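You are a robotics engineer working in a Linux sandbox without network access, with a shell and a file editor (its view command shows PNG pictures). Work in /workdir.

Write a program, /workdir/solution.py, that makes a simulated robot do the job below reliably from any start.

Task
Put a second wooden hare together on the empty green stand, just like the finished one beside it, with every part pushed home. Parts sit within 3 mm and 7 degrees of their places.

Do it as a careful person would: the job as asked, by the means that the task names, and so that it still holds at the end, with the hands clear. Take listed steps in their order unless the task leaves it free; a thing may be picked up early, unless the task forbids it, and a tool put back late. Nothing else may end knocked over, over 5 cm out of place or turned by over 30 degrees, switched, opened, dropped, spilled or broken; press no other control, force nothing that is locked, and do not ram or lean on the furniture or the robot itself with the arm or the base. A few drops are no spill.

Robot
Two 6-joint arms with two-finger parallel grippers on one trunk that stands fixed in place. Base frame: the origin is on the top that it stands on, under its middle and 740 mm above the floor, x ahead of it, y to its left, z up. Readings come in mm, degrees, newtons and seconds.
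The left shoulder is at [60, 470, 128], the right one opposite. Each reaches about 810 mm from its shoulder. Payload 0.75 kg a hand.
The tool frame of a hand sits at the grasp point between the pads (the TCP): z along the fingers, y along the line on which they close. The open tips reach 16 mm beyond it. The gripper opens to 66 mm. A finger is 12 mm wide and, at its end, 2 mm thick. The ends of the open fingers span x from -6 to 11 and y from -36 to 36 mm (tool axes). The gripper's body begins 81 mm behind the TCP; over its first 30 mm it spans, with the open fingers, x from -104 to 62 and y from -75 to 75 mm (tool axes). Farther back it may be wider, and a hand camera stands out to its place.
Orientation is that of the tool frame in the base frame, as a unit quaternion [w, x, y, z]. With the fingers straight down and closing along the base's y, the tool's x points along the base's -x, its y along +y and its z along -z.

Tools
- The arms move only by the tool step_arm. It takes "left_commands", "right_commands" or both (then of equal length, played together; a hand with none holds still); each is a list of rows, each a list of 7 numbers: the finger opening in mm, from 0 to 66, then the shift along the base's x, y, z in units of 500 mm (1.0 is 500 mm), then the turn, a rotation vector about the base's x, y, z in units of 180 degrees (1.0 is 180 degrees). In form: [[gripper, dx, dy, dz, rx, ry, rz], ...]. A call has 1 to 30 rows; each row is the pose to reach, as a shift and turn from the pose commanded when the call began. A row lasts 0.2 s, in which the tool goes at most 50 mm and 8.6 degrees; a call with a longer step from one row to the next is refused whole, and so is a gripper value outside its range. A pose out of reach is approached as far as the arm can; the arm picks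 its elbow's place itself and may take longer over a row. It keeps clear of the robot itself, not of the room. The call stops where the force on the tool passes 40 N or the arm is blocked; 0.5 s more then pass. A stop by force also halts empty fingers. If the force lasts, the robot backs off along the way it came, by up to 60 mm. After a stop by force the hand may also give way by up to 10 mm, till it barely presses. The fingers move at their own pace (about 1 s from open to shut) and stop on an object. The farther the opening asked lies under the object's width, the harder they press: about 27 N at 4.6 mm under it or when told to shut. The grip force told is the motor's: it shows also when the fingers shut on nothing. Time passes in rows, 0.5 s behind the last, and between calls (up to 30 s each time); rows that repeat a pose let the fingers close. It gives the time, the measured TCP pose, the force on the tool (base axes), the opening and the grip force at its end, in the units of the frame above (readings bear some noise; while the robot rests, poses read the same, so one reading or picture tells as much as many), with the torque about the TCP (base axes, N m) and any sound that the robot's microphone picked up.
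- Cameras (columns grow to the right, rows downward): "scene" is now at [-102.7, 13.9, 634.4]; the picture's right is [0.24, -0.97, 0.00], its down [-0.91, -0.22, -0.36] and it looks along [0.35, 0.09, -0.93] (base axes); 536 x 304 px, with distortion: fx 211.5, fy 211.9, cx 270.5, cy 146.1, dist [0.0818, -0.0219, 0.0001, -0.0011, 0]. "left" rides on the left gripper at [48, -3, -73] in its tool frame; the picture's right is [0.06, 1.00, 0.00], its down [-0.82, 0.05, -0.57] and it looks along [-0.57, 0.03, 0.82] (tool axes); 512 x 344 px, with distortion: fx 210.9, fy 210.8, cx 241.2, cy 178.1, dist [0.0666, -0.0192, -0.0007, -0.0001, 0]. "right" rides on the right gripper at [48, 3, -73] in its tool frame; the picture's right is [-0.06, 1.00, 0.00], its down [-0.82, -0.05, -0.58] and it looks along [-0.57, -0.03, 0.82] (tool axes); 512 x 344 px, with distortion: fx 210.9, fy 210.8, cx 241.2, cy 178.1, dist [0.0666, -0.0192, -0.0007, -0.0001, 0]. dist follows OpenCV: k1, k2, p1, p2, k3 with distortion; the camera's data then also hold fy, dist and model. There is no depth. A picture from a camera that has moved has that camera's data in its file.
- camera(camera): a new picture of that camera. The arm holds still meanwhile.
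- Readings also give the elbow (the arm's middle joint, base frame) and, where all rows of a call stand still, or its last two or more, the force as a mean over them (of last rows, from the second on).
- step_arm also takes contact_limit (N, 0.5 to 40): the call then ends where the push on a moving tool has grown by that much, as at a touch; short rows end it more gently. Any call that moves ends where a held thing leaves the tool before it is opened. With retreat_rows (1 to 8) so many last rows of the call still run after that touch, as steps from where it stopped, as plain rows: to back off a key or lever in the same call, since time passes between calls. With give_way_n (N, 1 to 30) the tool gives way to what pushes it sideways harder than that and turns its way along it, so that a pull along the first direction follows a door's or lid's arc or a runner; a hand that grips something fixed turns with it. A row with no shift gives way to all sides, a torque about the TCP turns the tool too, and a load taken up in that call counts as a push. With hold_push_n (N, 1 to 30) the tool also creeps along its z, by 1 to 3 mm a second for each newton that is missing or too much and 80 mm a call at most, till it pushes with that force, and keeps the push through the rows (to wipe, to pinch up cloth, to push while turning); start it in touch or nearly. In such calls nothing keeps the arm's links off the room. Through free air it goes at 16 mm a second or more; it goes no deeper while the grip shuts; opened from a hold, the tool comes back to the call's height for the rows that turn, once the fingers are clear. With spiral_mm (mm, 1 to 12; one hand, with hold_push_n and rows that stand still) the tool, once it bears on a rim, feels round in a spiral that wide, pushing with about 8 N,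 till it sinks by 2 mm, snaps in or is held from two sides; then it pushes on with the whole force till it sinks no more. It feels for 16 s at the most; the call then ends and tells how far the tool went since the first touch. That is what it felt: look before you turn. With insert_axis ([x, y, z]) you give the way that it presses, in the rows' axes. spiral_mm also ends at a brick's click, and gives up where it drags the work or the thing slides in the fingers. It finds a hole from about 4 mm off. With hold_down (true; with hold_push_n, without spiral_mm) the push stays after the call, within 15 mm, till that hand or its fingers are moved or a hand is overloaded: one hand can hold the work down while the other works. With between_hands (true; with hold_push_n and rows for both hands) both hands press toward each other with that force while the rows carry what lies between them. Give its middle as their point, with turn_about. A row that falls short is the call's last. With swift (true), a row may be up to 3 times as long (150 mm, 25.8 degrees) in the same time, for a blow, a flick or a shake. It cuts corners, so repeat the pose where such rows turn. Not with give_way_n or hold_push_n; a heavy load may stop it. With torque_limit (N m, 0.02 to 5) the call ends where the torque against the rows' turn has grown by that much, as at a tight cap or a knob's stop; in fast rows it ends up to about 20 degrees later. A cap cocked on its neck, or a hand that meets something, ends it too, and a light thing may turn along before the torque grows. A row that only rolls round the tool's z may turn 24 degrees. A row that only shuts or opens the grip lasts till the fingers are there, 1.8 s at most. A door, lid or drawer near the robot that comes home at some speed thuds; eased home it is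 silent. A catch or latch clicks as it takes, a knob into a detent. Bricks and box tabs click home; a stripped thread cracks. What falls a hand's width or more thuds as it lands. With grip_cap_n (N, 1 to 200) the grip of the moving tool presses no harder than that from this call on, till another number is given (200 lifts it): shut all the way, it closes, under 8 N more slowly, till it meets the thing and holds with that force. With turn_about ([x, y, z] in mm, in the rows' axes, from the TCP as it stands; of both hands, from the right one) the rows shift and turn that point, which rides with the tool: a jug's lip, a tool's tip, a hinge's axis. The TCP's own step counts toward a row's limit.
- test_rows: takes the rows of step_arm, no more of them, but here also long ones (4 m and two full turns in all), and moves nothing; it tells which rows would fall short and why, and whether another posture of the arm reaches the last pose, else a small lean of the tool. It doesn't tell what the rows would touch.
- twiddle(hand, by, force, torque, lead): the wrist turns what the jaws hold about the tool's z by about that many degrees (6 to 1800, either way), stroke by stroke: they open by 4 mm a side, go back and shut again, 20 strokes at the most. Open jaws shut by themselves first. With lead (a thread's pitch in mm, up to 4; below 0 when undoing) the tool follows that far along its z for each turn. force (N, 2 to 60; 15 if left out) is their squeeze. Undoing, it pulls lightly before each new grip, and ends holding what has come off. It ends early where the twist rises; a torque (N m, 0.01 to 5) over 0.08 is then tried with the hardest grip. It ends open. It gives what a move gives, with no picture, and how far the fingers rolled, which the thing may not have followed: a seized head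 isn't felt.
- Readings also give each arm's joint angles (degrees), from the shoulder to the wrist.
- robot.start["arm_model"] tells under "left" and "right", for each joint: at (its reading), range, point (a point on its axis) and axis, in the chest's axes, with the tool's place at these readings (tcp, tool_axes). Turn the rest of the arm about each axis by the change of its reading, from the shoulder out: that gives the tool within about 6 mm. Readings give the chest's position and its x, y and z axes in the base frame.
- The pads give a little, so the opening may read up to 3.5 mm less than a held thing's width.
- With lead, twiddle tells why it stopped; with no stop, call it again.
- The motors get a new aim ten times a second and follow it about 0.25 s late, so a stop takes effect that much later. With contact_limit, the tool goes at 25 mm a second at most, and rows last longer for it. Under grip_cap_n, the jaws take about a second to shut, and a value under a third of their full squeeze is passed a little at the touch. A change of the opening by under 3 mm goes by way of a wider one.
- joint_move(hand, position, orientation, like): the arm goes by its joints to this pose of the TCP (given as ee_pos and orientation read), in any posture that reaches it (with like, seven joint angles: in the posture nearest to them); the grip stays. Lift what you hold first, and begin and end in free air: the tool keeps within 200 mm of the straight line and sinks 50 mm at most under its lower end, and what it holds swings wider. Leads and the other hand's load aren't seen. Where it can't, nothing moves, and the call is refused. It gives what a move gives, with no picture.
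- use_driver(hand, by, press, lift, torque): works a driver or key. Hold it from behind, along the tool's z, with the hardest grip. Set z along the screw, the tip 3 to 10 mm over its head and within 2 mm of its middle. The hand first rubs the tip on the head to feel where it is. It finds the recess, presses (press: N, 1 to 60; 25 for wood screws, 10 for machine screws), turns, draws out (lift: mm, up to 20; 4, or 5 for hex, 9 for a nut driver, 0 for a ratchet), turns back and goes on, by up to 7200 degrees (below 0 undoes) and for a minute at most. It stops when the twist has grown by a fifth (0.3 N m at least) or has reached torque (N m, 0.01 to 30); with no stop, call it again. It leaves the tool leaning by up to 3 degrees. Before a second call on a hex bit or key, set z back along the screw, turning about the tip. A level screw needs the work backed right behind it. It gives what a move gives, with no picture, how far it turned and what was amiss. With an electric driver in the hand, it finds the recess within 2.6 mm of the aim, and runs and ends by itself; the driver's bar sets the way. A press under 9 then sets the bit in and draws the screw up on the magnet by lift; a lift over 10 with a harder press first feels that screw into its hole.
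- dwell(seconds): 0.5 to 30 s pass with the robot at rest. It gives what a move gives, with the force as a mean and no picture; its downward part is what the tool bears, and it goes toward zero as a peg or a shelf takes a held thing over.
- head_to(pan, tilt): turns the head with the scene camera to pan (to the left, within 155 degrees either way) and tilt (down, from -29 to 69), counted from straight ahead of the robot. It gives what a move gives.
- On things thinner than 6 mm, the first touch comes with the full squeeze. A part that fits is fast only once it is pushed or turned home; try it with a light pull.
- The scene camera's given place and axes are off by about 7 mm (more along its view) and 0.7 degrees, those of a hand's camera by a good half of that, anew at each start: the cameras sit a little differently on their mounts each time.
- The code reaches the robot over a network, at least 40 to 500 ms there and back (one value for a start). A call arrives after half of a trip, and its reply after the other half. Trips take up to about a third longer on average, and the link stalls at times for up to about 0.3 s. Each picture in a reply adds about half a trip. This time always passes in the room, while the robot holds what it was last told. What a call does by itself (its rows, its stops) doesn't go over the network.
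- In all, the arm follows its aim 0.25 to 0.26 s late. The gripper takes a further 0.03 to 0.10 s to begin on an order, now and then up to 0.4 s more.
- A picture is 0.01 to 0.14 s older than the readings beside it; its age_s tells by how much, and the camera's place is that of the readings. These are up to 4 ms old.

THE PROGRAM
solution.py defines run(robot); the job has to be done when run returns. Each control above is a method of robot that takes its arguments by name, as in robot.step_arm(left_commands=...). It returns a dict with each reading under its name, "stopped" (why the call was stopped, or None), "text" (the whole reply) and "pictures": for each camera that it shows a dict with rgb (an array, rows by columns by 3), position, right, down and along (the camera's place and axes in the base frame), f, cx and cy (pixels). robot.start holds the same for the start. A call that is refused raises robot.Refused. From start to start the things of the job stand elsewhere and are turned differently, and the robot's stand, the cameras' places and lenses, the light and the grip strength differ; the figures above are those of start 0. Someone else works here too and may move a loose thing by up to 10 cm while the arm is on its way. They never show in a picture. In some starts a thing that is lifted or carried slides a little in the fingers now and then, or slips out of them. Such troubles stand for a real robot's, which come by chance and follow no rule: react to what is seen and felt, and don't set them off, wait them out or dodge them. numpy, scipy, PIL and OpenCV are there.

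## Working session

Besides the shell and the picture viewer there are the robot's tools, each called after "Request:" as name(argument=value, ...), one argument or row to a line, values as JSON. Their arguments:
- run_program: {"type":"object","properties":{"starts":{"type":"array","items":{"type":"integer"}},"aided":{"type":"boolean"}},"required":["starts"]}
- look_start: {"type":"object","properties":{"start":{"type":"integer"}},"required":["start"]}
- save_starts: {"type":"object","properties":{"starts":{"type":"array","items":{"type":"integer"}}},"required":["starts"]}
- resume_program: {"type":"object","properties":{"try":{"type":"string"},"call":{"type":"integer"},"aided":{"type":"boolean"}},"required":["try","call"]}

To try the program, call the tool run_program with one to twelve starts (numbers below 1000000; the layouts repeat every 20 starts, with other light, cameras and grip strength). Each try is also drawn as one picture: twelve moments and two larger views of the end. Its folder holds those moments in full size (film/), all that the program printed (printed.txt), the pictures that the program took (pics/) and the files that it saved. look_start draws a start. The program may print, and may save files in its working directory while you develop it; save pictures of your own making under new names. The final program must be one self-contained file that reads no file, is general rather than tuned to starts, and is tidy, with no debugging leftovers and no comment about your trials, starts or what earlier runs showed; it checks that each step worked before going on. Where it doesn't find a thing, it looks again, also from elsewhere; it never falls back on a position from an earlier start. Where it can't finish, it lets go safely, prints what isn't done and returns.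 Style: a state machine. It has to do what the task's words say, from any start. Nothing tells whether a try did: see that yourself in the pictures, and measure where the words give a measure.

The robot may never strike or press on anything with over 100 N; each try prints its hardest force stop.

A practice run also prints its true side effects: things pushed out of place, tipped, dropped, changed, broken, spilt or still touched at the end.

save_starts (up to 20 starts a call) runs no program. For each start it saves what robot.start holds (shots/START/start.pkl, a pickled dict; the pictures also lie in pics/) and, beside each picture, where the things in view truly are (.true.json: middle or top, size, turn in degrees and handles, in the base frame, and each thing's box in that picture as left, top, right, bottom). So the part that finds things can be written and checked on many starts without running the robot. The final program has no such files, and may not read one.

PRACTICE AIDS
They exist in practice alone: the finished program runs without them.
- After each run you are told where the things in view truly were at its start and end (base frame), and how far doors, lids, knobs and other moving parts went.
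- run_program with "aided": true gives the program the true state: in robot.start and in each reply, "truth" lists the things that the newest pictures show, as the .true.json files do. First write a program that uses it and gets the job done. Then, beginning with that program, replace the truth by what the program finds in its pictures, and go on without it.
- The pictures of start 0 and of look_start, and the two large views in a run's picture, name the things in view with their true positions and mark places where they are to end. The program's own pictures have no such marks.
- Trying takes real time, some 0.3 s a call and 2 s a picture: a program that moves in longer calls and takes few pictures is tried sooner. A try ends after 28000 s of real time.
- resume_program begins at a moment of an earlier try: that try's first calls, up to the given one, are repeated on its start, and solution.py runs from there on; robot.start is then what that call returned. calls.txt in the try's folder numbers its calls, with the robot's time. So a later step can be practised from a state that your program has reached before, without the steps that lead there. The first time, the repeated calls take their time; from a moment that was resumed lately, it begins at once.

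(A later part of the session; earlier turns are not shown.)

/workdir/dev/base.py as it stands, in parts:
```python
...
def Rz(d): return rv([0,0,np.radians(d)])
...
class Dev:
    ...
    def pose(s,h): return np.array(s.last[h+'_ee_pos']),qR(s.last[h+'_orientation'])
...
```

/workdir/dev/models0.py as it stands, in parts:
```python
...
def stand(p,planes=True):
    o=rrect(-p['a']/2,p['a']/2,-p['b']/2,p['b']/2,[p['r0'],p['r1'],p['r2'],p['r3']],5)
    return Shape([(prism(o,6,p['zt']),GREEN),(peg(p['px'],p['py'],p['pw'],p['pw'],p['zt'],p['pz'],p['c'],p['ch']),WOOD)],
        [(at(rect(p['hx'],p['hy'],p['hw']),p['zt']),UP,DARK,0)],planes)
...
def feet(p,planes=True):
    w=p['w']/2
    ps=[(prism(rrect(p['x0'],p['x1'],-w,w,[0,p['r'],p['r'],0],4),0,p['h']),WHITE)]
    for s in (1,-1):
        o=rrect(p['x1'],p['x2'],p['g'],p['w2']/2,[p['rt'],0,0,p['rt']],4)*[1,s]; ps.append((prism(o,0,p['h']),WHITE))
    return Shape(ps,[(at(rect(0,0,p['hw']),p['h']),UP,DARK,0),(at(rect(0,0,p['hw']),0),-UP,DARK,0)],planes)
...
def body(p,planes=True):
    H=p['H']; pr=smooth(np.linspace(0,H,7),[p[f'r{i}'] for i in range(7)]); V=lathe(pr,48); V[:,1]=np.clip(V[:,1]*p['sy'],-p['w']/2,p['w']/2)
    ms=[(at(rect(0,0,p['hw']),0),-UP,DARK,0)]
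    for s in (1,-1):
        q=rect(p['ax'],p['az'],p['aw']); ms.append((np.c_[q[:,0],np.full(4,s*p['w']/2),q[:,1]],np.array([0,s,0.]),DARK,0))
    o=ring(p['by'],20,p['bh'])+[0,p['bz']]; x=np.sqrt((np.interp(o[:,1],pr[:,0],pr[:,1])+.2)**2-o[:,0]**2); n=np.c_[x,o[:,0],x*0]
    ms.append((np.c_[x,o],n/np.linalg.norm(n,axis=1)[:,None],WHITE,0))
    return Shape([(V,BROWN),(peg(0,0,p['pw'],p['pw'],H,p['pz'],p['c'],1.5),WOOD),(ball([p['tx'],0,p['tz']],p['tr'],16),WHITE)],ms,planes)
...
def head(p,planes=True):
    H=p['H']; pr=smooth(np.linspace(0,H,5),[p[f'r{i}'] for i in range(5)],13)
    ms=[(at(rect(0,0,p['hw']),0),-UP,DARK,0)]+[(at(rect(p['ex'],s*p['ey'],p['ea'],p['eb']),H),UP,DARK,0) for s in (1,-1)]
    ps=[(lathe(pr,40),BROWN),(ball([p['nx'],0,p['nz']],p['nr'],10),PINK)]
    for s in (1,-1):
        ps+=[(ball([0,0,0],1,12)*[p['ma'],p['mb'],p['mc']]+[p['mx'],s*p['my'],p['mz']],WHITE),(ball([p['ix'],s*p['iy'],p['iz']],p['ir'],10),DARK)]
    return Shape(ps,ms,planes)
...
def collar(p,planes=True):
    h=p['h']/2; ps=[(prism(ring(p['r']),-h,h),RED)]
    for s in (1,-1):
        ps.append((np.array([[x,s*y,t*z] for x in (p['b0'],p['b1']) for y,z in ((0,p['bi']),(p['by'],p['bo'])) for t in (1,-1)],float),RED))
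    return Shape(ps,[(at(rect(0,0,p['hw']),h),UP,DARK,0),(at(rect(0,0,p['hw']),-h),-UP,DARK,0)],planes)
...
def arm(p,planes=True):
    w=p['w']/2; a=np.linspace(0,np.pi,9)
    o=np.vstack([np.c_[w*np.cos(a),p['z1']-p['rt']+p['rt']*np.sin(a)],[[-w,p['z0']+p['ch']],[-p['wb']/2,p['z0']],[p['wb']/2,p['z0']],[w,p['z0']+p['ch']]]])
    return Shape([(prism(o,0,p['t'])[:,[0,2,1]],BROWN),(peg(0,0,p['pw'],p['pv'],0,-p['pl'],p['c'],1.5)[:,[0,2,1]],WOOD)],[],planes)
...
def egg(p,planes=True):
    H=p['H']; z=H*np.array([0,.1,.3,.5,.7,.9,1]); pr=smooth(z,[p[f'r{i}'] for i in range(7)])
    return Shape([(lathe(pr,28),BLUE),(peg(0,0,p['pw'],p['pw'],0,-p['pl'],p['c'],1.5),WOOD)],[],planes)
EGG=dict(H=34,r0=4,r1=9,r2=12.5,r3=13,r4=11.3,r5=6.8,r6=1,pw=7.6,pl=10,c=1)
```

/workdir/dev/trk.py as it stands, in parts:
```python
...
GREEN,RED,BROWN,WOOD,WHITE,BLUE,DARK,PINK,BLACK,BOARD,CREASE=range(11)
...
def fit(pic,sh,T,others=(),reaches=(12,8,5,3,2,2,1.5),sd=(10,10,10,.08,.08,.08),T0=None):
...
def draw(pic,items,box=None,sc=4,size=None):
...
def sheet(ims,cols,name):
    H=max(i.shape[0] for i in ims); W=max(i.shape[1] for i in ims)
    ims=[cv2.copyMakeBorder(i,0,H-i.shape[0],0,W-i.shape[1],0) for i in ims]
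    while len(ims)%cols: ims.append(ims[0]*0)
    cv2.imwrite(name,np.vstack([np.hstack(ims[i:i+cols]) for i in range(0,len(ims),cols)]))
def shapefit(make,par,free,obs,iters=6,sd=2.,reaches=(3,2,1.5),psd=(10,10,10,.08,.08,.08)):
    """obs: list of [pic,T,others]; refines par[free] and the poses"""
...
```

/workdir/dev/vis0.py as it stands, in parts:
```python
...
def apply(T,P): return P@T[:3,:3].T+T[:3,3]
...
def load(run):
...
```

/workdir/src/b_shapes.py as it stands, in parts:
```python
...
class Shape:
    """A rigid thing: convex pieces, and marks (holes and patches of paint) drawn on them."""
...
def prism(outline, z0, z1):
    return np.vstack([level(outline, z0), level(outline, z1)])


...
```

```bash
cd /workdir; cat dev/trk.py dev/fit_finger.py dev/e3.py dev/e1.py dev/mont.py
```

```text
from vis0 import *
from scipy.ndimage import gaussian_filter1d, uniform_filter1d
class Shape:
    def __init__(s,pieces,marks=(),planes=True):
        s.V=np.vstack([v for v,_ in pieces]+[m[0] for m in marks])
        ends=np.cumsum([0]+[len(v) for v,_ in pieces]+[len(m[0]) for m in marks])
        idx=[np.arange(a,b) for a,b in zip(ends,ends[1:])]
        s.pieces=[(i,p,np.unique(np.round(ConvexHull(v).equations,4),axis=0) if planes else None) for i,(v,p) in zip(idx,pieces)]
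        s.marks=[(i,np.broadcast_to(m[1],m[0].shape),m[2],m[3]) for i,m in zip(idx[len(pieces):],marks)]
def hits(planes,eye,P,shrink=0.):
    d=(P-eye)@planes[:,:3].T; o=planes[:,:3]@eye+planes[:,3]+shrink
    t=-o/np.where(np.abs(d)<1e-9,1e-9,d)
    a=np.where(d<0,t,-np.inf).max(1); b=np.where(d>0,t,np.inf).min(1)
    return np.where((a<b)&(b>0),a,np.inf)
def samples(pic,sh,T,others=(),gap=2.):
    C=apply(T,sh.V); eye=inv(T)[:3,3]; ok=C[:,2]>8; C[:,2]=np.maximum(C[:,2],8); N=C[:,:2]/C[:,2:]
    out=[]
    def walk(loop,own,paint,outer,keep=None):
        i=loop; j=np.roll(loop,-1); a=pic.px(C[i]); b=pic.px(C[j]); L=np.linalg.norm(b-a,axis=1)+1e-9
        if L.sum()<4: return
        cs=np.r_[0,np.cumsum(L)]; n=int(min(cs[-1]/gap,400))+1; u=(np.arange(n)+.5)*cs[-1]/n
        k=np.searchsorted(cs,u)-1; t=(u-cs[k])/L[k]
        t=t/C[j[k],2]/(t/C[j[k],2]+(1-t)/C[i[k],2])
        d=(b-a)[k]/L[k,None]; area=np.sum(a[:,0]*b[:,1]-a[:,1]*b[:,0])
        nr=np.c_[d[:,1],-d[:,0]]*np.sign(area)
        m=ok[i[k]]&ok[j[k]]
        if keep is not None: m&=keep[k]
        out.append(np.c_[i[k],j[k],t,nr,np.full(n,own),np.full(n,paint),np.full(n,outer)][m])
    for k,(i,p,pl) in enumerate(sh.pieces):
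        walk(i[cv2.convexHull(N[i].astype(np.float32),returnPoints=False)[:,0]],k,p,-1)
    for i,n,p,own in sh.marks:
        v=eye-sh.V[i]; c=np.sum(v*n,1)/np.linalg.norm(v,axis=1)
        if (c>.25).any(): walk(i,own,p,sh.pieces[own][1],(c>.25)&(np.roll(c,-1)>.25))
    S=np.vstack(out) if out else np.zeros((0,8))
    i=S[:,0].astype(int); j=S[:,1].astype(int); t=S[:,2:3]; P=sh.V[i]*(1-t)+sh.V[j]*t
    own=S[:,5].astype(int); inner=S[:,6].astype(int); outer=S[:,7].astype(int); mark=outer>=0
    Pc=apply(T,P); uv=pic.px(Pc); keep=(uv>3).all(1)&(uv<[pic.w-4,pic.h-4]).all(1)&(np.hypot(Pc[:,0],Pc[:,1])<1.5*Pc[:,2])
    Q=Pc+np.c_[S[:,3:5]*Pc[:,2:]/pic.f[0]*.8,np.zeros(len(S))]
    near=np.full(len(S),np.inf); dist=np.linalg.norm(Pc,axis=1)
    for o,To in [(sh,T)]+list(others):
        Ti=inv(To); Qo=apply(Ti,Q)
        for k,(_,p,pl) in enumerate(o.pieces):
            a=hits(pl,Ti[:3,3],Qo)
            if o is sh and To is T: a[own==k]=np.inf
            keep&=a>1-1.5/dist
            b=(a<near)&~mark; near[b]=a[b]; outer[b]=p
    keep&=outer!=inner
    return dict(i=i[keep],j=j[keep],t=t[keep],P=P[keep],uv=uv[keep],n=S[keep,3:5],inner=inner[keep],outer=outer[keep],own=own[keep])
GREEN,RED,BROWN,WOOD,WHITE,BLUE,DARK,PINK,BLACK,BOARD,CREASE=range(11)
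def sig(x): return 1/(1+np.exp(-np.clip(x,-30,30)))
def paints(pic):
    L=np.log(cv2.GaussianBlur(pic.img,(0,0),.6)+6); a=L[...,0]-L[...,1]; b=L[...,1]-L[...,2]; l=L[...,1]
    dark=sig((np.log(42)-L.max(-1))*8)
    M=[sig((-a-.12)*25)*sig((b-.05)*20),sig((a-.6-.45*b)*14),sig((a-.39)*25)*sig((b-.2)*15),sig((a-.14)*30)*sig((.42-a)*25)*sig((b-.2)*20),
       sig((.1-b)*50)*sig((.1-abs(a))*40)*sig((l-4.2)*6),sig((-b-.12)*20),dark,sig((a-.3)*20)*sig((.15-b)*15),
       sig((np.log(70)-L.max(-1))*8)*sig((.2-abs(a))*20),sig((.15-a)*40)*sig((.08-abs(b-.17))*40),a*0]
    return np.array(M,np.float32)
def find_edges(pic,S,reach):
    if not hasattr(pic,'maps'): pic.maps=paints(pic)
    s=np.arange(-reach-3,reach+3.01,.5); n=S['n']; tg=n[:,::-1]*[1,-1]
    uv=S['uv'][:,None]+s[None,:,None]*n[:,None]
    c=sum(pic.at(pic.img,uv+k*tg[:,None]) for k in (-.8,0,.8))/3
    g=np.linalg.norm(gaussian_filter1d(c,1.2,axis=1,order=1),axis=2)*2
    lum=gaussian_filter1d(c.mean(2),2,axis=1)+25
    pm=np.zeros(g.shape)
    for p in np.unique(S['inner']):
        m=S['inner']==p; pm[m]=pic.at(pic.maps[p],uv[m])
    for p in np.unique(S['outer'][S['outer']>=0]):
        m=S['outer']==p; pm[m]-=pic.at(pic.maps[p],uv[m])*.7
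    u=uniform_filter1d(pm,4,axis=1); step=np.zeros(g.shape); step[:,4:-4]=u[:,:-8]-u[:,8:]
    peak=np.zeros(g.shape,bool); peak[:,1:-1]=(g[:,1:-1]>g[:,:-2])&(g[:,1:-1]>=g[:,2:])
    rel=g/lum; q=rel/(rel+.08)*np.clip(.2+step,0.02,1)*peak*(np.abs(s)<=reach)
    k=np.argmax(q*np.exp(-.5*(s/reach)**2),1); k=np.clip(k,1,len(s)-2); r=np.arange(len(k))
    den=g[r,k-1]-2*g[r,k]+g[r,k+1]
    off=s[k]+.25*np.clip((g[r,k-1]-g[r,k+1])/np.minimum(den,-1e-6),-2,2)
    return off,q[r,k]
def jac_point(pic,T,S):
    C=apply(T,S['P']); n=S['n']*pic.f
    return np.c_[n/C[:,2:],-np.sum(n*C[:,:2],1)/C[:,2]**2]@T[:3,:3]
def jac(pic,T,S):
    a=jac_point(pic,T,S); return np.c_[a,np.cross(S['P'],a)]
def fit(pic,sh,T,others=(),reaches=(12,8,5,3,2,2,1.5),sd=(10,10,10,.08,.08,.08),T0=None):
    T0=T if T0 is None else T0; W=np.diag(1/np.array(sd)**2)
    for reach in reaches:
        S=samples(pic,sh,T,others)
        if len(S['P'])<8: return T,0,None
        off,q=find_edges(pic,S,reach); J=jac(pic,T,S); x=np.zeros(6); e=untwist(inv(T0)@T); c=max(.35,reach/4)
        for _ in range(5):
            r=off-J@x; w=q/(1+(r/c)**2)**(1 if _<2 else 2)/(c*2)**2
            H=J.T@(J*w[:,None]); x=np.linalg.solve(H+W,J.T@(w*off)-W@e)
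        T=T@twist(x)
    r=off-J@x
    return T,float(np.mean(q*np.exp(-.5*(r/.7)**2))),dict(S=S,r=r,w=w,q=q,J=J,H=H)
def draw(pic,items,box=None,sc=4,size=None):
    Ss=[samples(pic,sh,T,[o for o in items if o[1] is not T],gap=1.) for sh,T in items]
    if box is None:
        uv=Ss[0]['uv'] if len(Ss[0]['uv']) else np.array([[200,100],[300,200.]]); c=(uv.min(0)+uv.max(0))/2; h=(uv.max(0)-uv.min(0)).max()/2+6; box=(c[0]-h,c[1]-h,c[0]+h,c[1]+h)
    if size: sc=size/(box[2]-box[0])
    A=np.array([[-sc,0,box[2]*sc],[0,-sc,box[3]*sc]]); W=size or int((box[2]-box[0])*sc); H=int(round(W*(box[3]-box[1])/(box[2]-box[0])))
    im=cv2.warpAffine(pic.rgb[:,:,::-1],A,(W,H),flags=cv2.INTER_CUBIC)
    for S in Ss:
        for u in S['uv']@A[:,:2].T+A[:,2]: cv2.circle(im,(int(u[0]*8),int(u[1]*8)),5,(255,255,0),-1,cv2.LINE_AA,3)
    return im
def sheet(ims,cols,name):
    H=max(i.shape[0] for i in ims); W=max(i.shape[1] for i in ims)
    ims=[cv2.copyMakeBorder(i,0,H-i.shape[0],0,W-i.shape[1],0) for i in ims]
    while len(ims)%cols: ims.append(ims[0]*0)
    cv2.imwrite(name,np.vstack([np.hstack(ims[i:i+cols]) for i in range(0,len(ims),cols)]))
def shapefit(make,par,free,obs,iters=6,sd=2.,reaches=(3,2,1.5),psd=(10,10,10,.08,.08,.08)):
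    """obs: list of [pic,T,others]; refines par[free] and the poses"""
    for it in range(iters):
        sh=make(par); dV=[]
        for k in free:
            p=dict(par); p[k]+=.01; dV.append((make(p,False).V-sh.V)/.01)
        A=np.eye(len(free))/sd**2; b=np.zeros(len(free)); sc=[]; rs=[]
        for o in obs:
            o[1],s,f=fit(o[0],sh,o[1],o[2],reaches,psd); sc.append(s)
            if f is None: continue
            S=f['S']; a=jac_point(o[0],o[1],S); w=f['q']/(1+(f['r']/.7)**2); J=f['J']
            K=np.array([np.sum(a*(d[S['i']]*(1-S['t'])+d[S['j']]*S['t']),1) for d in dV]).T
            Hi=np.linalg.inv(J.T@(J*w[:,None])+np.diag(1/np.array(psd)**2)); B=K.T@(J*w[:,None])
            A+=K.T@(K*w[:,None])-B@Hi@B.T; b+=K.T@(w*f['r'])-B@Hi@(J.T@(w*f['r'])); rs.append(f['r'][f['q']>.2])
        x=np.linalg.solve(A,b)
        for k,v in zip(free,x): par[k]+=v
    e=np.sqrt(np.diag(np.linalg.inv(A)))*.5
    print('score',np.round(sc,2),'mad',np.median(np.abs(np.concatenate(rs))).round(3)); print(' '.join(f'{k}={par[k]:.2f}({s:.2f})' for k,s in zip(free,e)))
    return par
def rrect(x0,x1,y0,y1,r,n=6):
    r=np.broadcast_to(r,4); out=[]
    for k,(x,y,sx,sy) in enumerate([(x1,y1,-1,-1),(x0,y1,1,-1),(x0,y0,1,1),(x1,y0,-1,1)]):
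        a=(k+np.linspace(0,1,n+1))*np.pi/2; out.append(np.c_[x+sx*r[k]+r[k]*np.cos(a),y+sy*r[k]+r[k]*np.sin(a)])
    return np.vstack(out)
def rect(x,y,a,b=None):
    b=a if b is None else b
    return np.array([[x+a/2,y+b/2],[x-a/2,y+b/2],[x-a/2,y-b/2],[x+a/2,y-b/2]])
def at(xy,z): return np.c_[xy,np.full(len(xy),z)]
def prism(xy,z0,z1): return np.vstack([at(xy,z0),at(xy,z1)])
def peg(x,y,a,b,z0,z1,c,h):
    s=np.sign(z1-z0); return np.vstack([prism(rect(x,y,a,b),z0,z1-s*h),at(rect(x,y,a-2*c,b-2*c),z1)])
def ring(r,n=32,ry=None):
    a=np.arange(n)*2*np.pi/n; return np.c_[r*np.cos(a),(r if ry is None else ry)*np.sin(a)]
def lathe(prof,n=32): return np.vstack([at(ring(r,n),z) for z,r in prof])
def ball(c,r,n=12):
    a=np.linspace(.2,np.pi-.2,n//2+1); return lathe(zip(np.cos(a),np.sin(a)),n)*r+c
UP=np.array([0,0,1.])
def finger_mask(pic,S): pass
from models0 import *
from base import *
import pickle,trk
np.set_printoptions(suppress=True,linewidth=200)
def finger(p,w,planes=True):
    ps=[]
    for s in (1,-1):
        def sec(z,x0,x1,y0,y1,y0f=None): return [[x,s*(w/2+y),z] for x,y in ((x0,y0 if y0f is None else y0f),(x0,y1),(x1,y0),(x1,y1))]
        mid=sec(-28,p['m0'],p['m1'],p['n0'],p['n1'],p['n0f'])
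        ps.append((np.array(sec(p['z'],p['x0'],p['x1'],p['y0'],p['y1'])+mid,float),BLACK))
        ps.append((np.array(sec(-27.9,p['m0']-.1,p['m1']+.1,p['n0']-.1,p['n1']+1,p['n0f']-.1)+sec(-42,-31,29,5,33)+sec(-60,-33,29,6,33),float),BLACK))
    return Shape(ps,[],planes)
FIN=dict(z=16,x0=-4,x1=6,y0=0,y1=1.5,m0=-23,m1=17,n0=4,n0f=3,n1=25)
def pm(pic):
    L=np.log(cv2.GaussianBlur(pic.img,(0,0),.6).max(-1)+6); return np.array([sig((np.log(85)-L)*5)]*11,np.float32)
groups=[]
for run in ['006_start0','006_start2','006_start8','006_start12']:
    st,P=load(run)
    for h in SG:
        groups.append([p for p in P if p.tag=='fingers' and p.hand==h and p.read[h+'_gripper_width']>15]+[p for p in P if p.tag=='pose' and p.hand==h][::6])
for s in range(20):
    if s in (0,2,8,12): continue
    d=pickle.load(open(f'/workdir/shots/{s}/start.pkl','rb'))
    for h in SG:
        p=Pic(d['pictures'][h]); p.hand=h; p.read=d; groups.append([p])
G=[]
for g in groups:
    for p in g: p.maps=pm(p); p.wd=p.read[p.hand+'_gripper_width']
    p=g[0]; h=p.hand; s=-SG[h]
    M=pose(Rot.from_matrix(np.c_[[.0595*s,.998,0],[-.817,.049*s,-.574],[-.574,.034*s,.819]]).as_matrix(),(47.5,-2.7*s,-72.7))
    G.append(dict(g=g,T0=inv(M),T=inv(M)))
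sd=np.array([4,4,4,.007,.007,.007]); W=np.diag(1/sd**2)
def obs(gr,reach,dV=None):
    Js,rs,qs,Ks=[],[],[],[]
    for p in gr['g']:
        sh=finger(FIN,p.wd); S=samples(p,sh,gr['T'],gap=3.); m=(S['P'][:,2]>-22); S={k:v[m] for k,v in S.items()}
        off,q=find_edges(p,S,reach); Js.append(jac(p,gr['T'],S)); rs.append(off); qs.append(q)
        if dV:
            a=jac_point(p,gr['T'],S); D=[(finger({**FIN,k:FIN[k]+.01},p.wd,False).V-sh.V)/.01 for k in dV]
            Ks.append(np.array([np.sum(a*(d[S['i']]*(1-S['t'])+d[S['j']]*S['t']),1) for d in D]).T)
    return np.vstack(Js),np.concatenate(rs),np.concatenate(qs),np.vstack(Ks) if dV else None
free=list(FIN)
for it,reach in enumerate([25,20,15,10,8,6,5,4,3,3,2,2,2,2]):
    A=np.eye(len(free))/9; b=np.zeros(len(free)); R=[]
    for gr in G:
        J,r,q,K=obs(gr,reach,free); e=untwist(inv(gr['T0'])@gr['T']); c=max(reach/3,.5); x=np.zeros(6)
        for _ in range(4):
            w=q/(1+((r-J@x)/c)**2)/4; Hi=np.linalg.inv(J.T@(J*w[:,None])+W); g=J.T@(w*r)-W@e; x=Hi@g
        gr['T']=gr['T']@twist(x); B=K.T@(J*w[:,None]); A+=K.T@(K*w[:,None])-B@Hi@B.T; b+=K.T@(w*r)-B@Hi@g; R.append(np.median(np.abs(r-J@x)))
    if it>2:
        for k,v in zip(free,np.linalg.solve(A,b)): FIN[k]+=v
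print({k:round(float(v),2) for k,v in FIN.items()},np.round(R,2))
E=np.array([untwist(inv(g['T0'])@g['T']) for g in G]); E[:,3:]*=57.3
print(E[:8].round(1)); print(E.mean(0).round(2),E.std(0).round(2))
sheet([draw(G[i]['g'][k],[(finger(FIN,G[i]['g'][k].wd),G[i]['T'])],box=(120,100,380,270),size=600) for i,k in ((0,0),(5,2),(12,0))],3,'/workdir/v/a.png')
def run(robot):
    d=Dev(robot)
    try: main(d)
    finally: d.save()
def main(d):
    S=np.array([t for t in d.last['truth'] if t['name']=='hare stand'][0]['centre']); S[2]=25
    rng=np.random.default_rng(int(d.last['left_ee_pos'][0]*10))
    park={'left':([330,330,280],Rz(-30)@DOWN),'right':([330,-330,280],Rz(30)@DOWN)}
    for h in park: d.go(h,d.cmd[h][0]+[0,0,40])
    d.go('left',[330,330,280]); d.go('right',[330,-330,280])
    for h in ('left','right'):
        s=SG[h]; n=0; views=[]
        while len(views)<16:
            az=s*rng.uniform(-60,220); el=rng.uniform(25,95); dist=rng.uniform(135,260)
            p,R=look_pose(h,S+np.r_[rng.uniform(-20,20,2),0],az,el,dist)
            if okq(ik(h,p,R),8) and p[2]>85 and (p-R[:,2]*100)[0]>130 and (p-R[:,2]*100)[1]<S[1]+110: views.append((s*az,p,R))
        views.sort(key=lambda v:v[0])
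        jgo(d,h,S+[30,-s*40,190],views[0][2]) if okq(ik(h,S+[30,-s*40,190],views[0][2])) else None
        for _,p,R in views:
            jgo(d,h,p,R); d.cam(h,'pose')
        p,R=S+[0,0,55],Rz(s*90)@DOWN
        jgo(d,h,p+[0,0,30],R); d.go(h,p); d.cam(h,'step')
        if h=='left':
            for ax in range(3):
                for k in (2,2,2,2,-2,-2,-2,-2):
                    p=p+np.eye(3)[ax]*k; d.go(h,p,R); d.cam(h,'step')
            for ax in (2,0):
                for k in (1,1,1,-1,-1,-1):
                    R=rv(np.eye(3)[ax]*np.radians(k))@R; d.go(h,p,R); d.cam(h,'step')
        d.go(h,p+[0,0,80]); jgo(d,h,*park[h])
    for g in (50,35,20,8,0,66):
        d.g['left']=d.g['right']=g
        o=d.r.step_arm(left_commands=[[g,0,0,0,0,0,0]]*2,right_commands=[[g,0,0,0,0,0,0]]*2); d.note(o,'g')
        d.cam('left','fingers'); d.cam('right','fingers')
def run(robot):
    d=Dev(robot)
    t=time.time()
    o=d.go('left',[300,150,260])
    print(time.time()-t,o.keys(),list(o['pictures'].keys())); print(o['text'])
    t=time.time()
    o=d.cam('left'); print(time.time()-t,o.keys(),list(o['pictures'].keys())); print(o['text'])
    o=d.go('left',[190,100,240],Rz(90)@DOWN); d.cam('left')
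    def view(tg,az,el,dist):
        p,R=look_pose('left',tg,az,el,dist)
        print(p)
        o=d.go('left',p,R); print(o['text'])
        d.cam('left')
    view((190,282,130),90,45,160)
    view((190,282,100),90,20,160)
    view((190,282,100),60,25,160)
    d.go('left',[190,130,260],Rz(0)@DOWN)
    d.go('left',[300,130,260],Rz(-90)@DOWN)
    d.go('left',[330,200,260],Rz(-179)@DOWN)
    view((190,282,130),180,45,160)
    view((190,282,100),180,20,160)
    view((190,282,60),180,30,160)
    view((190,282,100),150,25,160)
    d.save()
import sys,cv2,numpy as np,glob,os
# usage: mont.py out cols scale [crop x0,y0,x1,y1] files...
out=sys.argv[1]; cols=int(sys.argv[2]); sc=float(sys.argv[3]); fs=sys.argv[4:]
crop=None
if ',' in fs[0]: crop=[int(v) for v in fs[0].split(',')]; fs=fs[1:]
ims=[]
for f in fs:
    im=cv2.imread(f)
    if 'scene' not in f and 'film' not in f: im=im[::-1,::-1]
    if crop: im=im[crop[1]:crop[3],crop[0]:crop[2]]
    im=cv2.resize(im,None,fx=sc,fy=sc,interpolation=cv2.INTER_CUBIC)
    cv2.putText(im,os.path.basename(f)[:-4],(5,18),0,0.55,(0,255,255),1)
    ims.append(im)
H=max(i.shape[0] for i in ims); W=max(i.shape[1] for i in ims)
ims=[cv2.copyMakeBorder(i,0,H-i.shape[0],0,W-i.shape[1],0) for i in ims]
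while len(ims)%cols: ims.append(ims[0]*0)
cv2.imwrite(out,np.vstack([np.hstack(ims[i:i+cols]) for i in range(0,len(ims),cols)]))
```

View /workdir/start0/pics/000_scene.png

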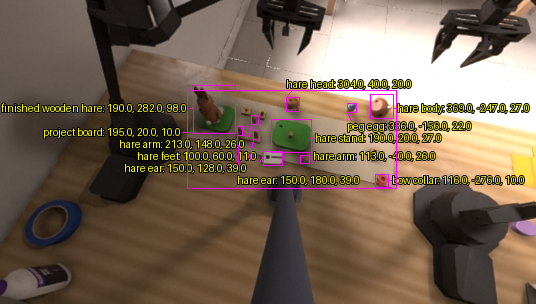

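```bash
cd /workdir; ls runs/003_start0/pics | grep png; ls runs/004_start0/pics | grep png | wc -l; python dev/mont.py v/a.png 3 1.2 $(ls runs/003_start0/pics/*left.png | tail -7); python -c "
import pickle
d=pickle.load(open('dev/par0.pkl','rb'))
for k,v in d.items(): print(k,{a:round(float(b),1) for a,b in v.items()})
import json
for t in json.load(open('shots/7/pics/000_scene.true.json')): print(t)
"
```

```text
000_left.png
000_right.png
000_scene.png
002_left.png
004_left.png
007_left.png
009_left.png
011_left.png
018_left.png
020_left.png
022_left.png
025_left.png
19
STAND {'a': 95.9, 'b': 120.0, 'r0': 30.0, 'r1': 30.0, 'r2': 23.8, 'r3': 23.6, 'zt': 21.7, 'px': -10.0, 'py': -0.1, 'pw': 12.1, 'pz': 46.5, 'c': 0.8, 'ch': 1.5, 'hx': 20.1, 'hy': 39.1, 'hw': 8.5}
FEET {'w': 42.0, 'w2': 42.2, 'x0': -14.8, 'x1': 13.5, 'x2': 46.0, 'g': 3.2, 'r': 6.9, 'rt': 8.3, 'h': 7.8, 'hw': 12.2}
HEAD {'H': 34.0, 'r0': 12.4, 'r1': 20.9, 'r2': 22.8, 'r3': 21.6, 'r4': 16.1, 'hw': 11.0, 'ex': 0.0, 'ey': 9.5, 'ea': 6.2, 'eb': 8.2, 'nx': 22.8, 'nz': 14.9, 'nr': 2.6, 'ma': 2.9, 'mb': 5.4, 'mc': 3.6, 'mx': 20.7, 'my': 3.8, 'mz': 10.3, 'ix': 20.4, 'iy': 8.8, 'iz': 21.4, 'ir': 1.9}
BODY {'H': 63.0, 'r0': 16.5, 'r1': 24.3, 'r2': 26.1, 'r3': 26.0, 'r4': 24.5, 'r5': 20.3, 'r6': 10.5, 'sy': 1.0, 'w': 44.0, 'hw': 11.6, 'ax': 0.0, 'az': 42.2, 'aw': 10.1, 'pw': 9.5, 'pz': 82.2, 'c': 1.2, 'tx': -27.2, 'tz': 15.8, 'tr': 8.0, 'by': 10.0, 'bh': 12.0, 'bz': 24.0}
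COLLAR {'h': 7.5, 'r': 15.0, 'b0': 14.1, 'b1': 21.5, 'by': 13.2, 'bi': 1.2, 'bo': 4.0, 'hw': 10.2}
ARM {'w': 17.0, 'z1': 9.3, 'rt': 7.1, 'z0': -31.0, 'ch': 2.5, 'wb': 10.8, 't': 8.7, 'pw': 8.6, 'pv': 8.4, 'pl': 12.6, 'c': 1.1}
time_s
things
```

View /workdir/v/a.png

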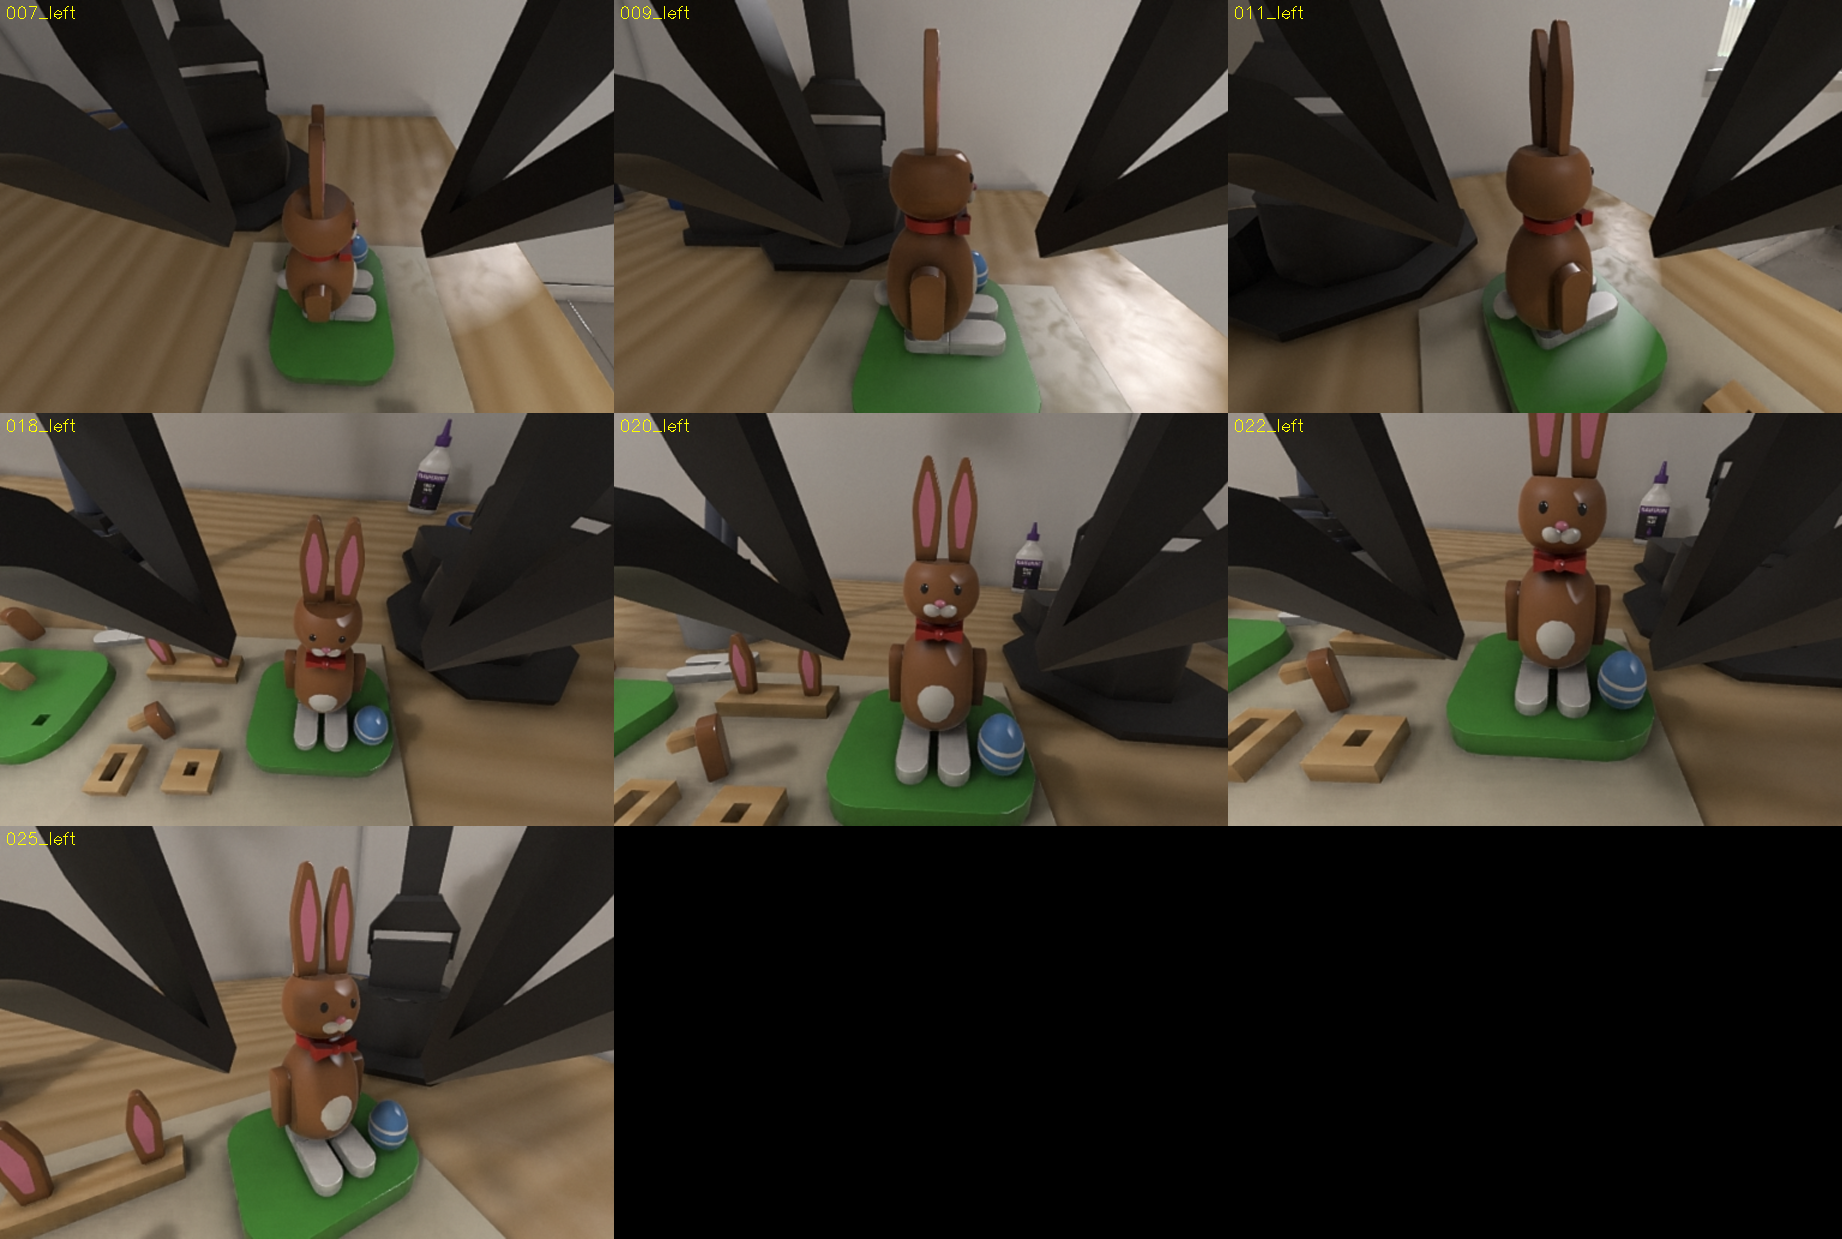

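```bash
cd /workdir; python -c "
import json
for t in json.load(open('shots/7/pics/000_scene.true.json'))['things']: print(t)
"; python dev/mont.py v/a.png 3 5 190,20,320,170 runs/003_start0/pics/020_left.png runs/003_start0/pics/009_left.png runs/003_start0/pics/025_left.png
```

```text
{'name': 'hare feet', 'centre': [383.0, -24.0, 5.0], 'size': [42.0, 61.0, 9.0], 'yaw': 52.0, 'tilt': 0, 'foot_top_z': [0.0, 9.0], 'box': [226, 81, 244, 100]}
{'name': 'hare body', 'centre': [73.0, -244.0, 42.0], 'size': [44.0, 63.0, 84.0], 'yaw': 46.0, 'tilt': 0, 'foot_top_z': [0.0, 84.0], 'box': [325, 146, 347, 170]}
{'name': 'hare arm', 'centre': [170.0, -179.0, 26.0], 'size': [21.0, 18.0, 40.0], 'yaw': 76.0, 'tilt': 0, 'foot_top_z': [6.0, 46.0], 'box': [297, 129, 306, 139]}
{'name': 'hare arm', 'centre': [213.0, -114.0, 26.0], 'size': [21.0, 18.0, 40.0], 'yaw': 95.0, 'tilt': 0, 'foot_top_z': [6.0, 46.0], 'box': [271, 121, 279, 132]}
{'name': 'bow collar', 'centre': [262.0, -306.0, 10.0], 'size': [30.0, 36.0, 8.0], 'yaw': 9.0, 'tilt': 0, 'foot_top_z': [6.0, 14.0], 'box': [325, 95, 338, 106]}
{'name': 'hare head', 'centre': [290.0, -146.0, 23.0], 'size': [46.0, 46.0, 34.0], 'yaw': 106.0, 'tilt': 0, 'foot_top_z': [6.0, 40.0], 'box': [272, 95, 287, 110]}
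{'name': 'hare ear', 'centre': [200.0, 128.0, 39.0], 'size': [16.0, 6.0, 63.0], 'yaw': 90.0, 'tilt': 0, 'foot_top_z': [8.0, 71.0], 'box': [187, 142, 196, 152]}
{'name': 'hare ear', 'centre': [200.0, 180.0, 39.0], 'size': [16.0, 6.0, 63.0], 'yaw': 90.0, 'tilt': 0, 'foot_top_z': [8.0, 71.0], 'box': [167, 147, 177, 156]}
{'name': 'peg egg', 'centre': [82.0, -16.0, 22.0], 'size': [26.0, 26.0, 44.0], 'yaw': 156.0, 'tilt': 0, 'foot_top_z': [0.0, 44.0], 'box': [249, 171, 258, 181]}
{'name': 'hare stand', 'centre': [240.0, 20.0, 27.0], 'size': [120.0, 96.0, 41.0], 'yaw': 90.0, 'tilt': 0, 'foot_top_z': [6.0, 47.0], 'box': [208, 112, 252, 149]}
{'name': 'project board', 'centre': [245.0, 20.0, 10.0], 'size': [660.0, 190.0, 19.0], 'yaw': 90.0, 'tilt': 0, 'foot_top_z': [0.0, 19.0], 'box': [111, 81, 345, 190]}
{'name': 'finished wooden hare', 'centre': [240.0, 282.0, 98.0], 'size': [120.0, 96.0, 183.0], 'yaw': 90.0, 'tilt': 0, 'foot_top_z': [6.0, 189.0], 'box': [87, 123, 161, 172]}
{'name': 'egg-shaped soap', 'centre': [130.0, -640.0, 9.0], 'size': [40.0, 54.0, 18.0], 'yaw': 10.0, 'tilt': 0, 'foot_top_z': [0.0, 18.0], 'box': [444, 104, 461, 113]}
```

View /workdir/v/a.png

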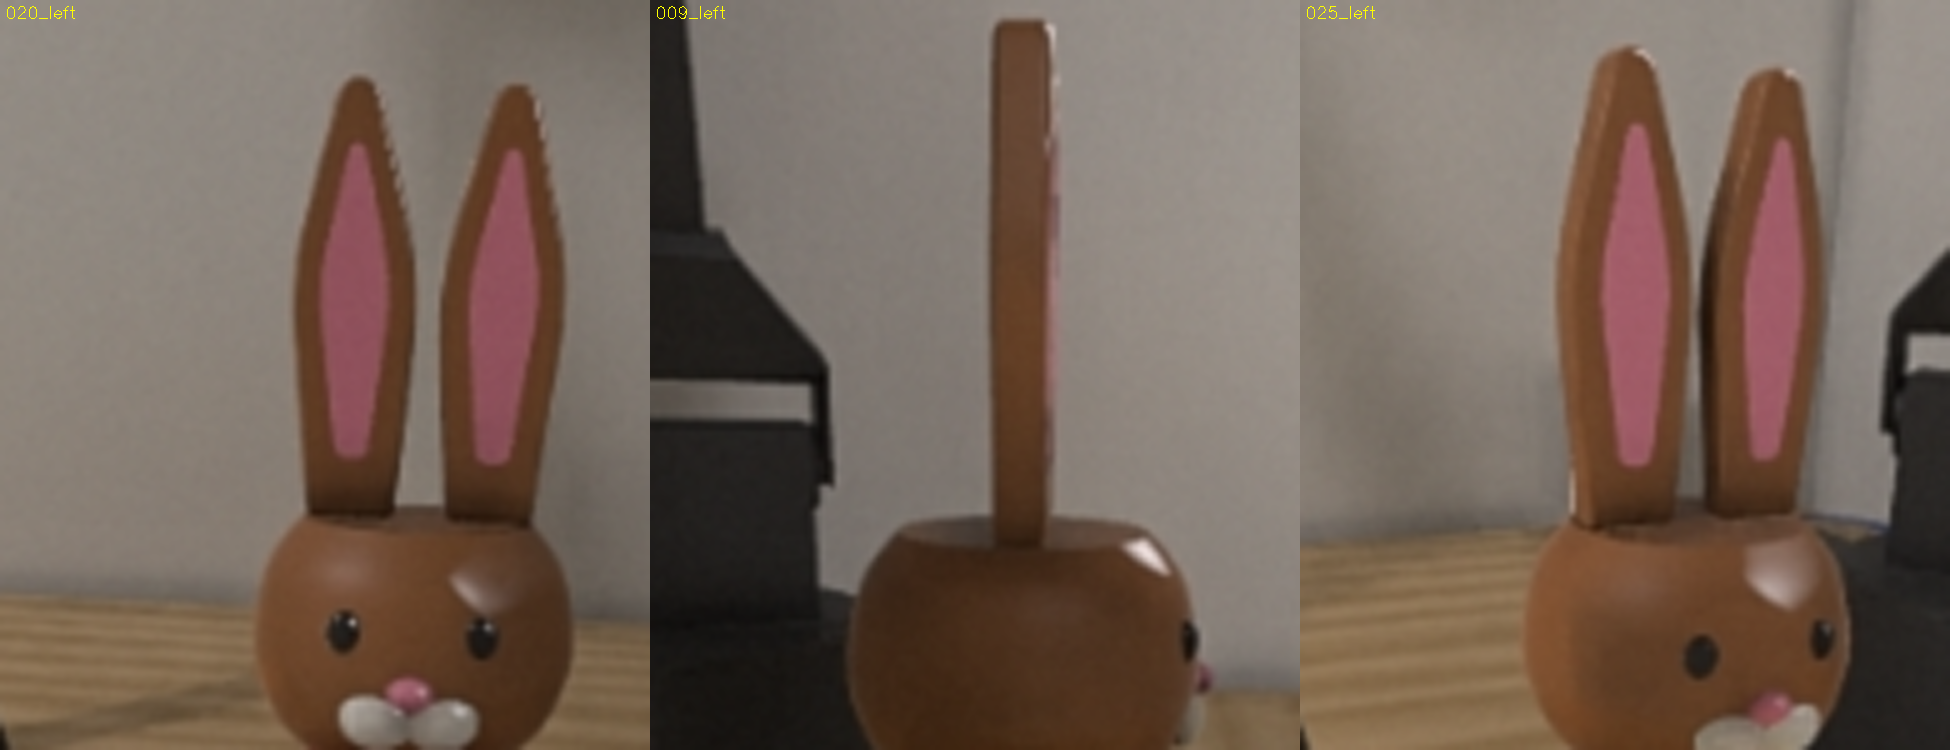

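```bash
cd /workdir/dev; cat > fit_hare.py <<'E'
from models0 import *
from base import Rz,Ry,Rx
import pickle
D=pickle.load(open('par0.pkl','rb'))
def ear(p,planes=True):
    pr=[(0,p['w0']),(p['z1'],p['w1']),(p['z2'],p['w2']),(p['L']-2,p['w3']),(p['L'],.8)]
    o=np.array([[s*w,z] for z,w in pr for s in (1,-1)])
    q=[(p['p0'],p['q0']),(p['p1'],p['q1']),(p['p2'],p['q2']),(p['p3'],p['q3'])]
    m=np.array([[p['t']/2+.2,w,z] for z,w in q]+[[p['t']/2+.2,-w,z] for z,w in q[::-1]])
    return Shape([(prism(o,-p['t']/2,p['t']/2)[:,[2,0,1]],BROWN)],[(m,np.array([1.,0,0]),PINK,0)],planes)
EAR=dict(w0=6,z1=22,w1=8,z2=32,w2=7.3,L=53,w3=2,t=6,p0=7,q0=2,p1=26,q1=4.5,p2=33,q2=3.8,p3=45,q3=1)
par={}
for n,d in dict(S=D['STAND'],F=D['FEET'],B=D['BODY'],H=D['HEAD'],C=D['COLLAR'],A=D['ARM'],E=EGG,R=EAR).items():
    for k,v in d.items(): par[n+k]=float(v)
par.update(Szt=22,Fh=9,Ch=8,zf=22,zb=31,zc=99,zh=103,zr=137,yr=9.5,za=74,ya=22,ze=22,xe=20,ye=39,Bbz=20,Bbh=10,Bby=9,BH=64)
def sub(p,n): return {k[1:]:v for k,v in p.items() if k[0]==n}
def hare(p,planes=True):
    items=[(stand(sub(p,'S'),False),pose(),[0],[]),(feet(sub(p,'F'),False),pose(None,(-10,0,p['zf'])),[0,1,2],[]),(body(sub(p,'B'),False),pose(None,(-10,0,p['zb'])),[0,2],[3]),
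      (collar(sub(p,'C'),False),pose(None,(-10,0,p['zc'])),[0,1,2],[]),(head(sub(p,'H'),False),pose(None,(-10,0,p['zh'])),range(6),[]),(egg(sub(p,'E'),False),pose(None,(p['xe'],p['ye'],p['ze'])),[0],[])]
    for s in (1,-1):
        items+=[(ear(sub(p,'R'),False),pose(None,(-10,s*p['yr'],p['zr'])),[0],[0]),(arm(sub(p,'A'),False),pose(Rz(90-90*s),(-10,s*p['ya'],p['za'])),[0],[])]
    ps=[];ms=[]
    for sh,T,pi,mi in items:
        for k in mi:
            i,n,pa,own=sh.marks[k]; ms.append((apply(T,sh.V[i]),n@T[:3,:3].T,pa,len(ps)))
        for k in pi: ps.append((apply(T,sh.V[sh.pieces[k][0]]),sh.pieces[k][1]))
    return Shape(ps,ms,planes)
st,P=load('003'); P=P[-7:]
sh=hare(par); obs=[]
for p in P:
    T=inv(p.T)@pose(None,(190,282,0)); best=(None,-1)
    for d in ([0,0,0],[8,0,0],[-8,0,0],[0,8,0],[0,-8,0]):
        T1,s,f=fit(p,sh,pose(None,d)@T,reaches=(20,14,10,6,4,3,2),sd=(15,15,15,.08,.08,.08))
        if s>best[1]: best=(T1,s)
    obs.append([p,best[0],[]])
free=['zb','zc','zh','zr','yr','za','ya','xe','ye','Bbz','Bbh','Bby','Fh','Ch','EH']+['Er%d'%i for i in range(1,6)]+['R'+k for k in EAR if k not in ('z2','p2','w0')]+['Rw0','Az1','Art','Ach','Awb','At','Aw','Br0','Br1','Br5','Br6','Cb1','Cby','Cbo','Hr0','Hr4']
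shapefit(hare,par,free,obs,iters=8,sd=1.5)
sheet([draw(p,[(hare(par),T)],size=640) for p,T,_ in [obs[i] for i in (1,2,3,4,5,6)]],3,'/workdir/v/a.png')
pickle.dump(par,open('par1.pkl','wb'))
E
time python fit_hare.py
```

```text
score [0.49 0.47 0.43 0.63 0.64 0.63 0.57] mad 0.181
zb=32.04(0.16) zc=99.14(0.09) zh=103.45(0.07) zr=137.85(0.14) yr=9.58(0.02) za=73.27(0.14) ya=22.09(0.53) xe=19.95(0.10) ye=39.05(0.06) Bbz=22.90(0.30) Bbh=8.92(0.31) Bby=9.45(0.14) Fh=8.54(0.11) Ch=5.94(0.20) EH=32.80(0.30) Er1=10.39(0.11) Er2=12.80(0.07) Er3=13.18(0.08) Er4=11.51(0.10) Er5=7.40(0.28) Rz1=24.57(0.54) Rw1=7.97(0.05) Rw2=7.62(0.06) RL=51.70(0.15) Rw3=2.64(0.07) Rt=5.28(0.06) Rp0=7.85(0.14) Rq0=2.11(0.05) Rp1=26.92(0.39) Rq1=4.53(0.05) Rq2=3.84(0.06) Rp3=44.77(0.18) Rq3=0.90(0.07) Rw0=5.87(0.05) Az1=8.51(0.18) Art=5.90(0.47) Ach=3.36(0.29) Awb=9.57(0.43) At=8.79(0.53) Aw=16.10(0.23) Br0=15.31(0.49) Br1=25.80(0.08) Br5=20.67(0.12) Br6=9.21(0.64) Cb1=21.28(0.08) Cby=13.07(0.06) Cbo=3.78(0.10) Hr0=13.78(0.12) Hr4=16.11(0.16)
real	0m23.609s
user	0m42.074s
sys	0m2.569s
```

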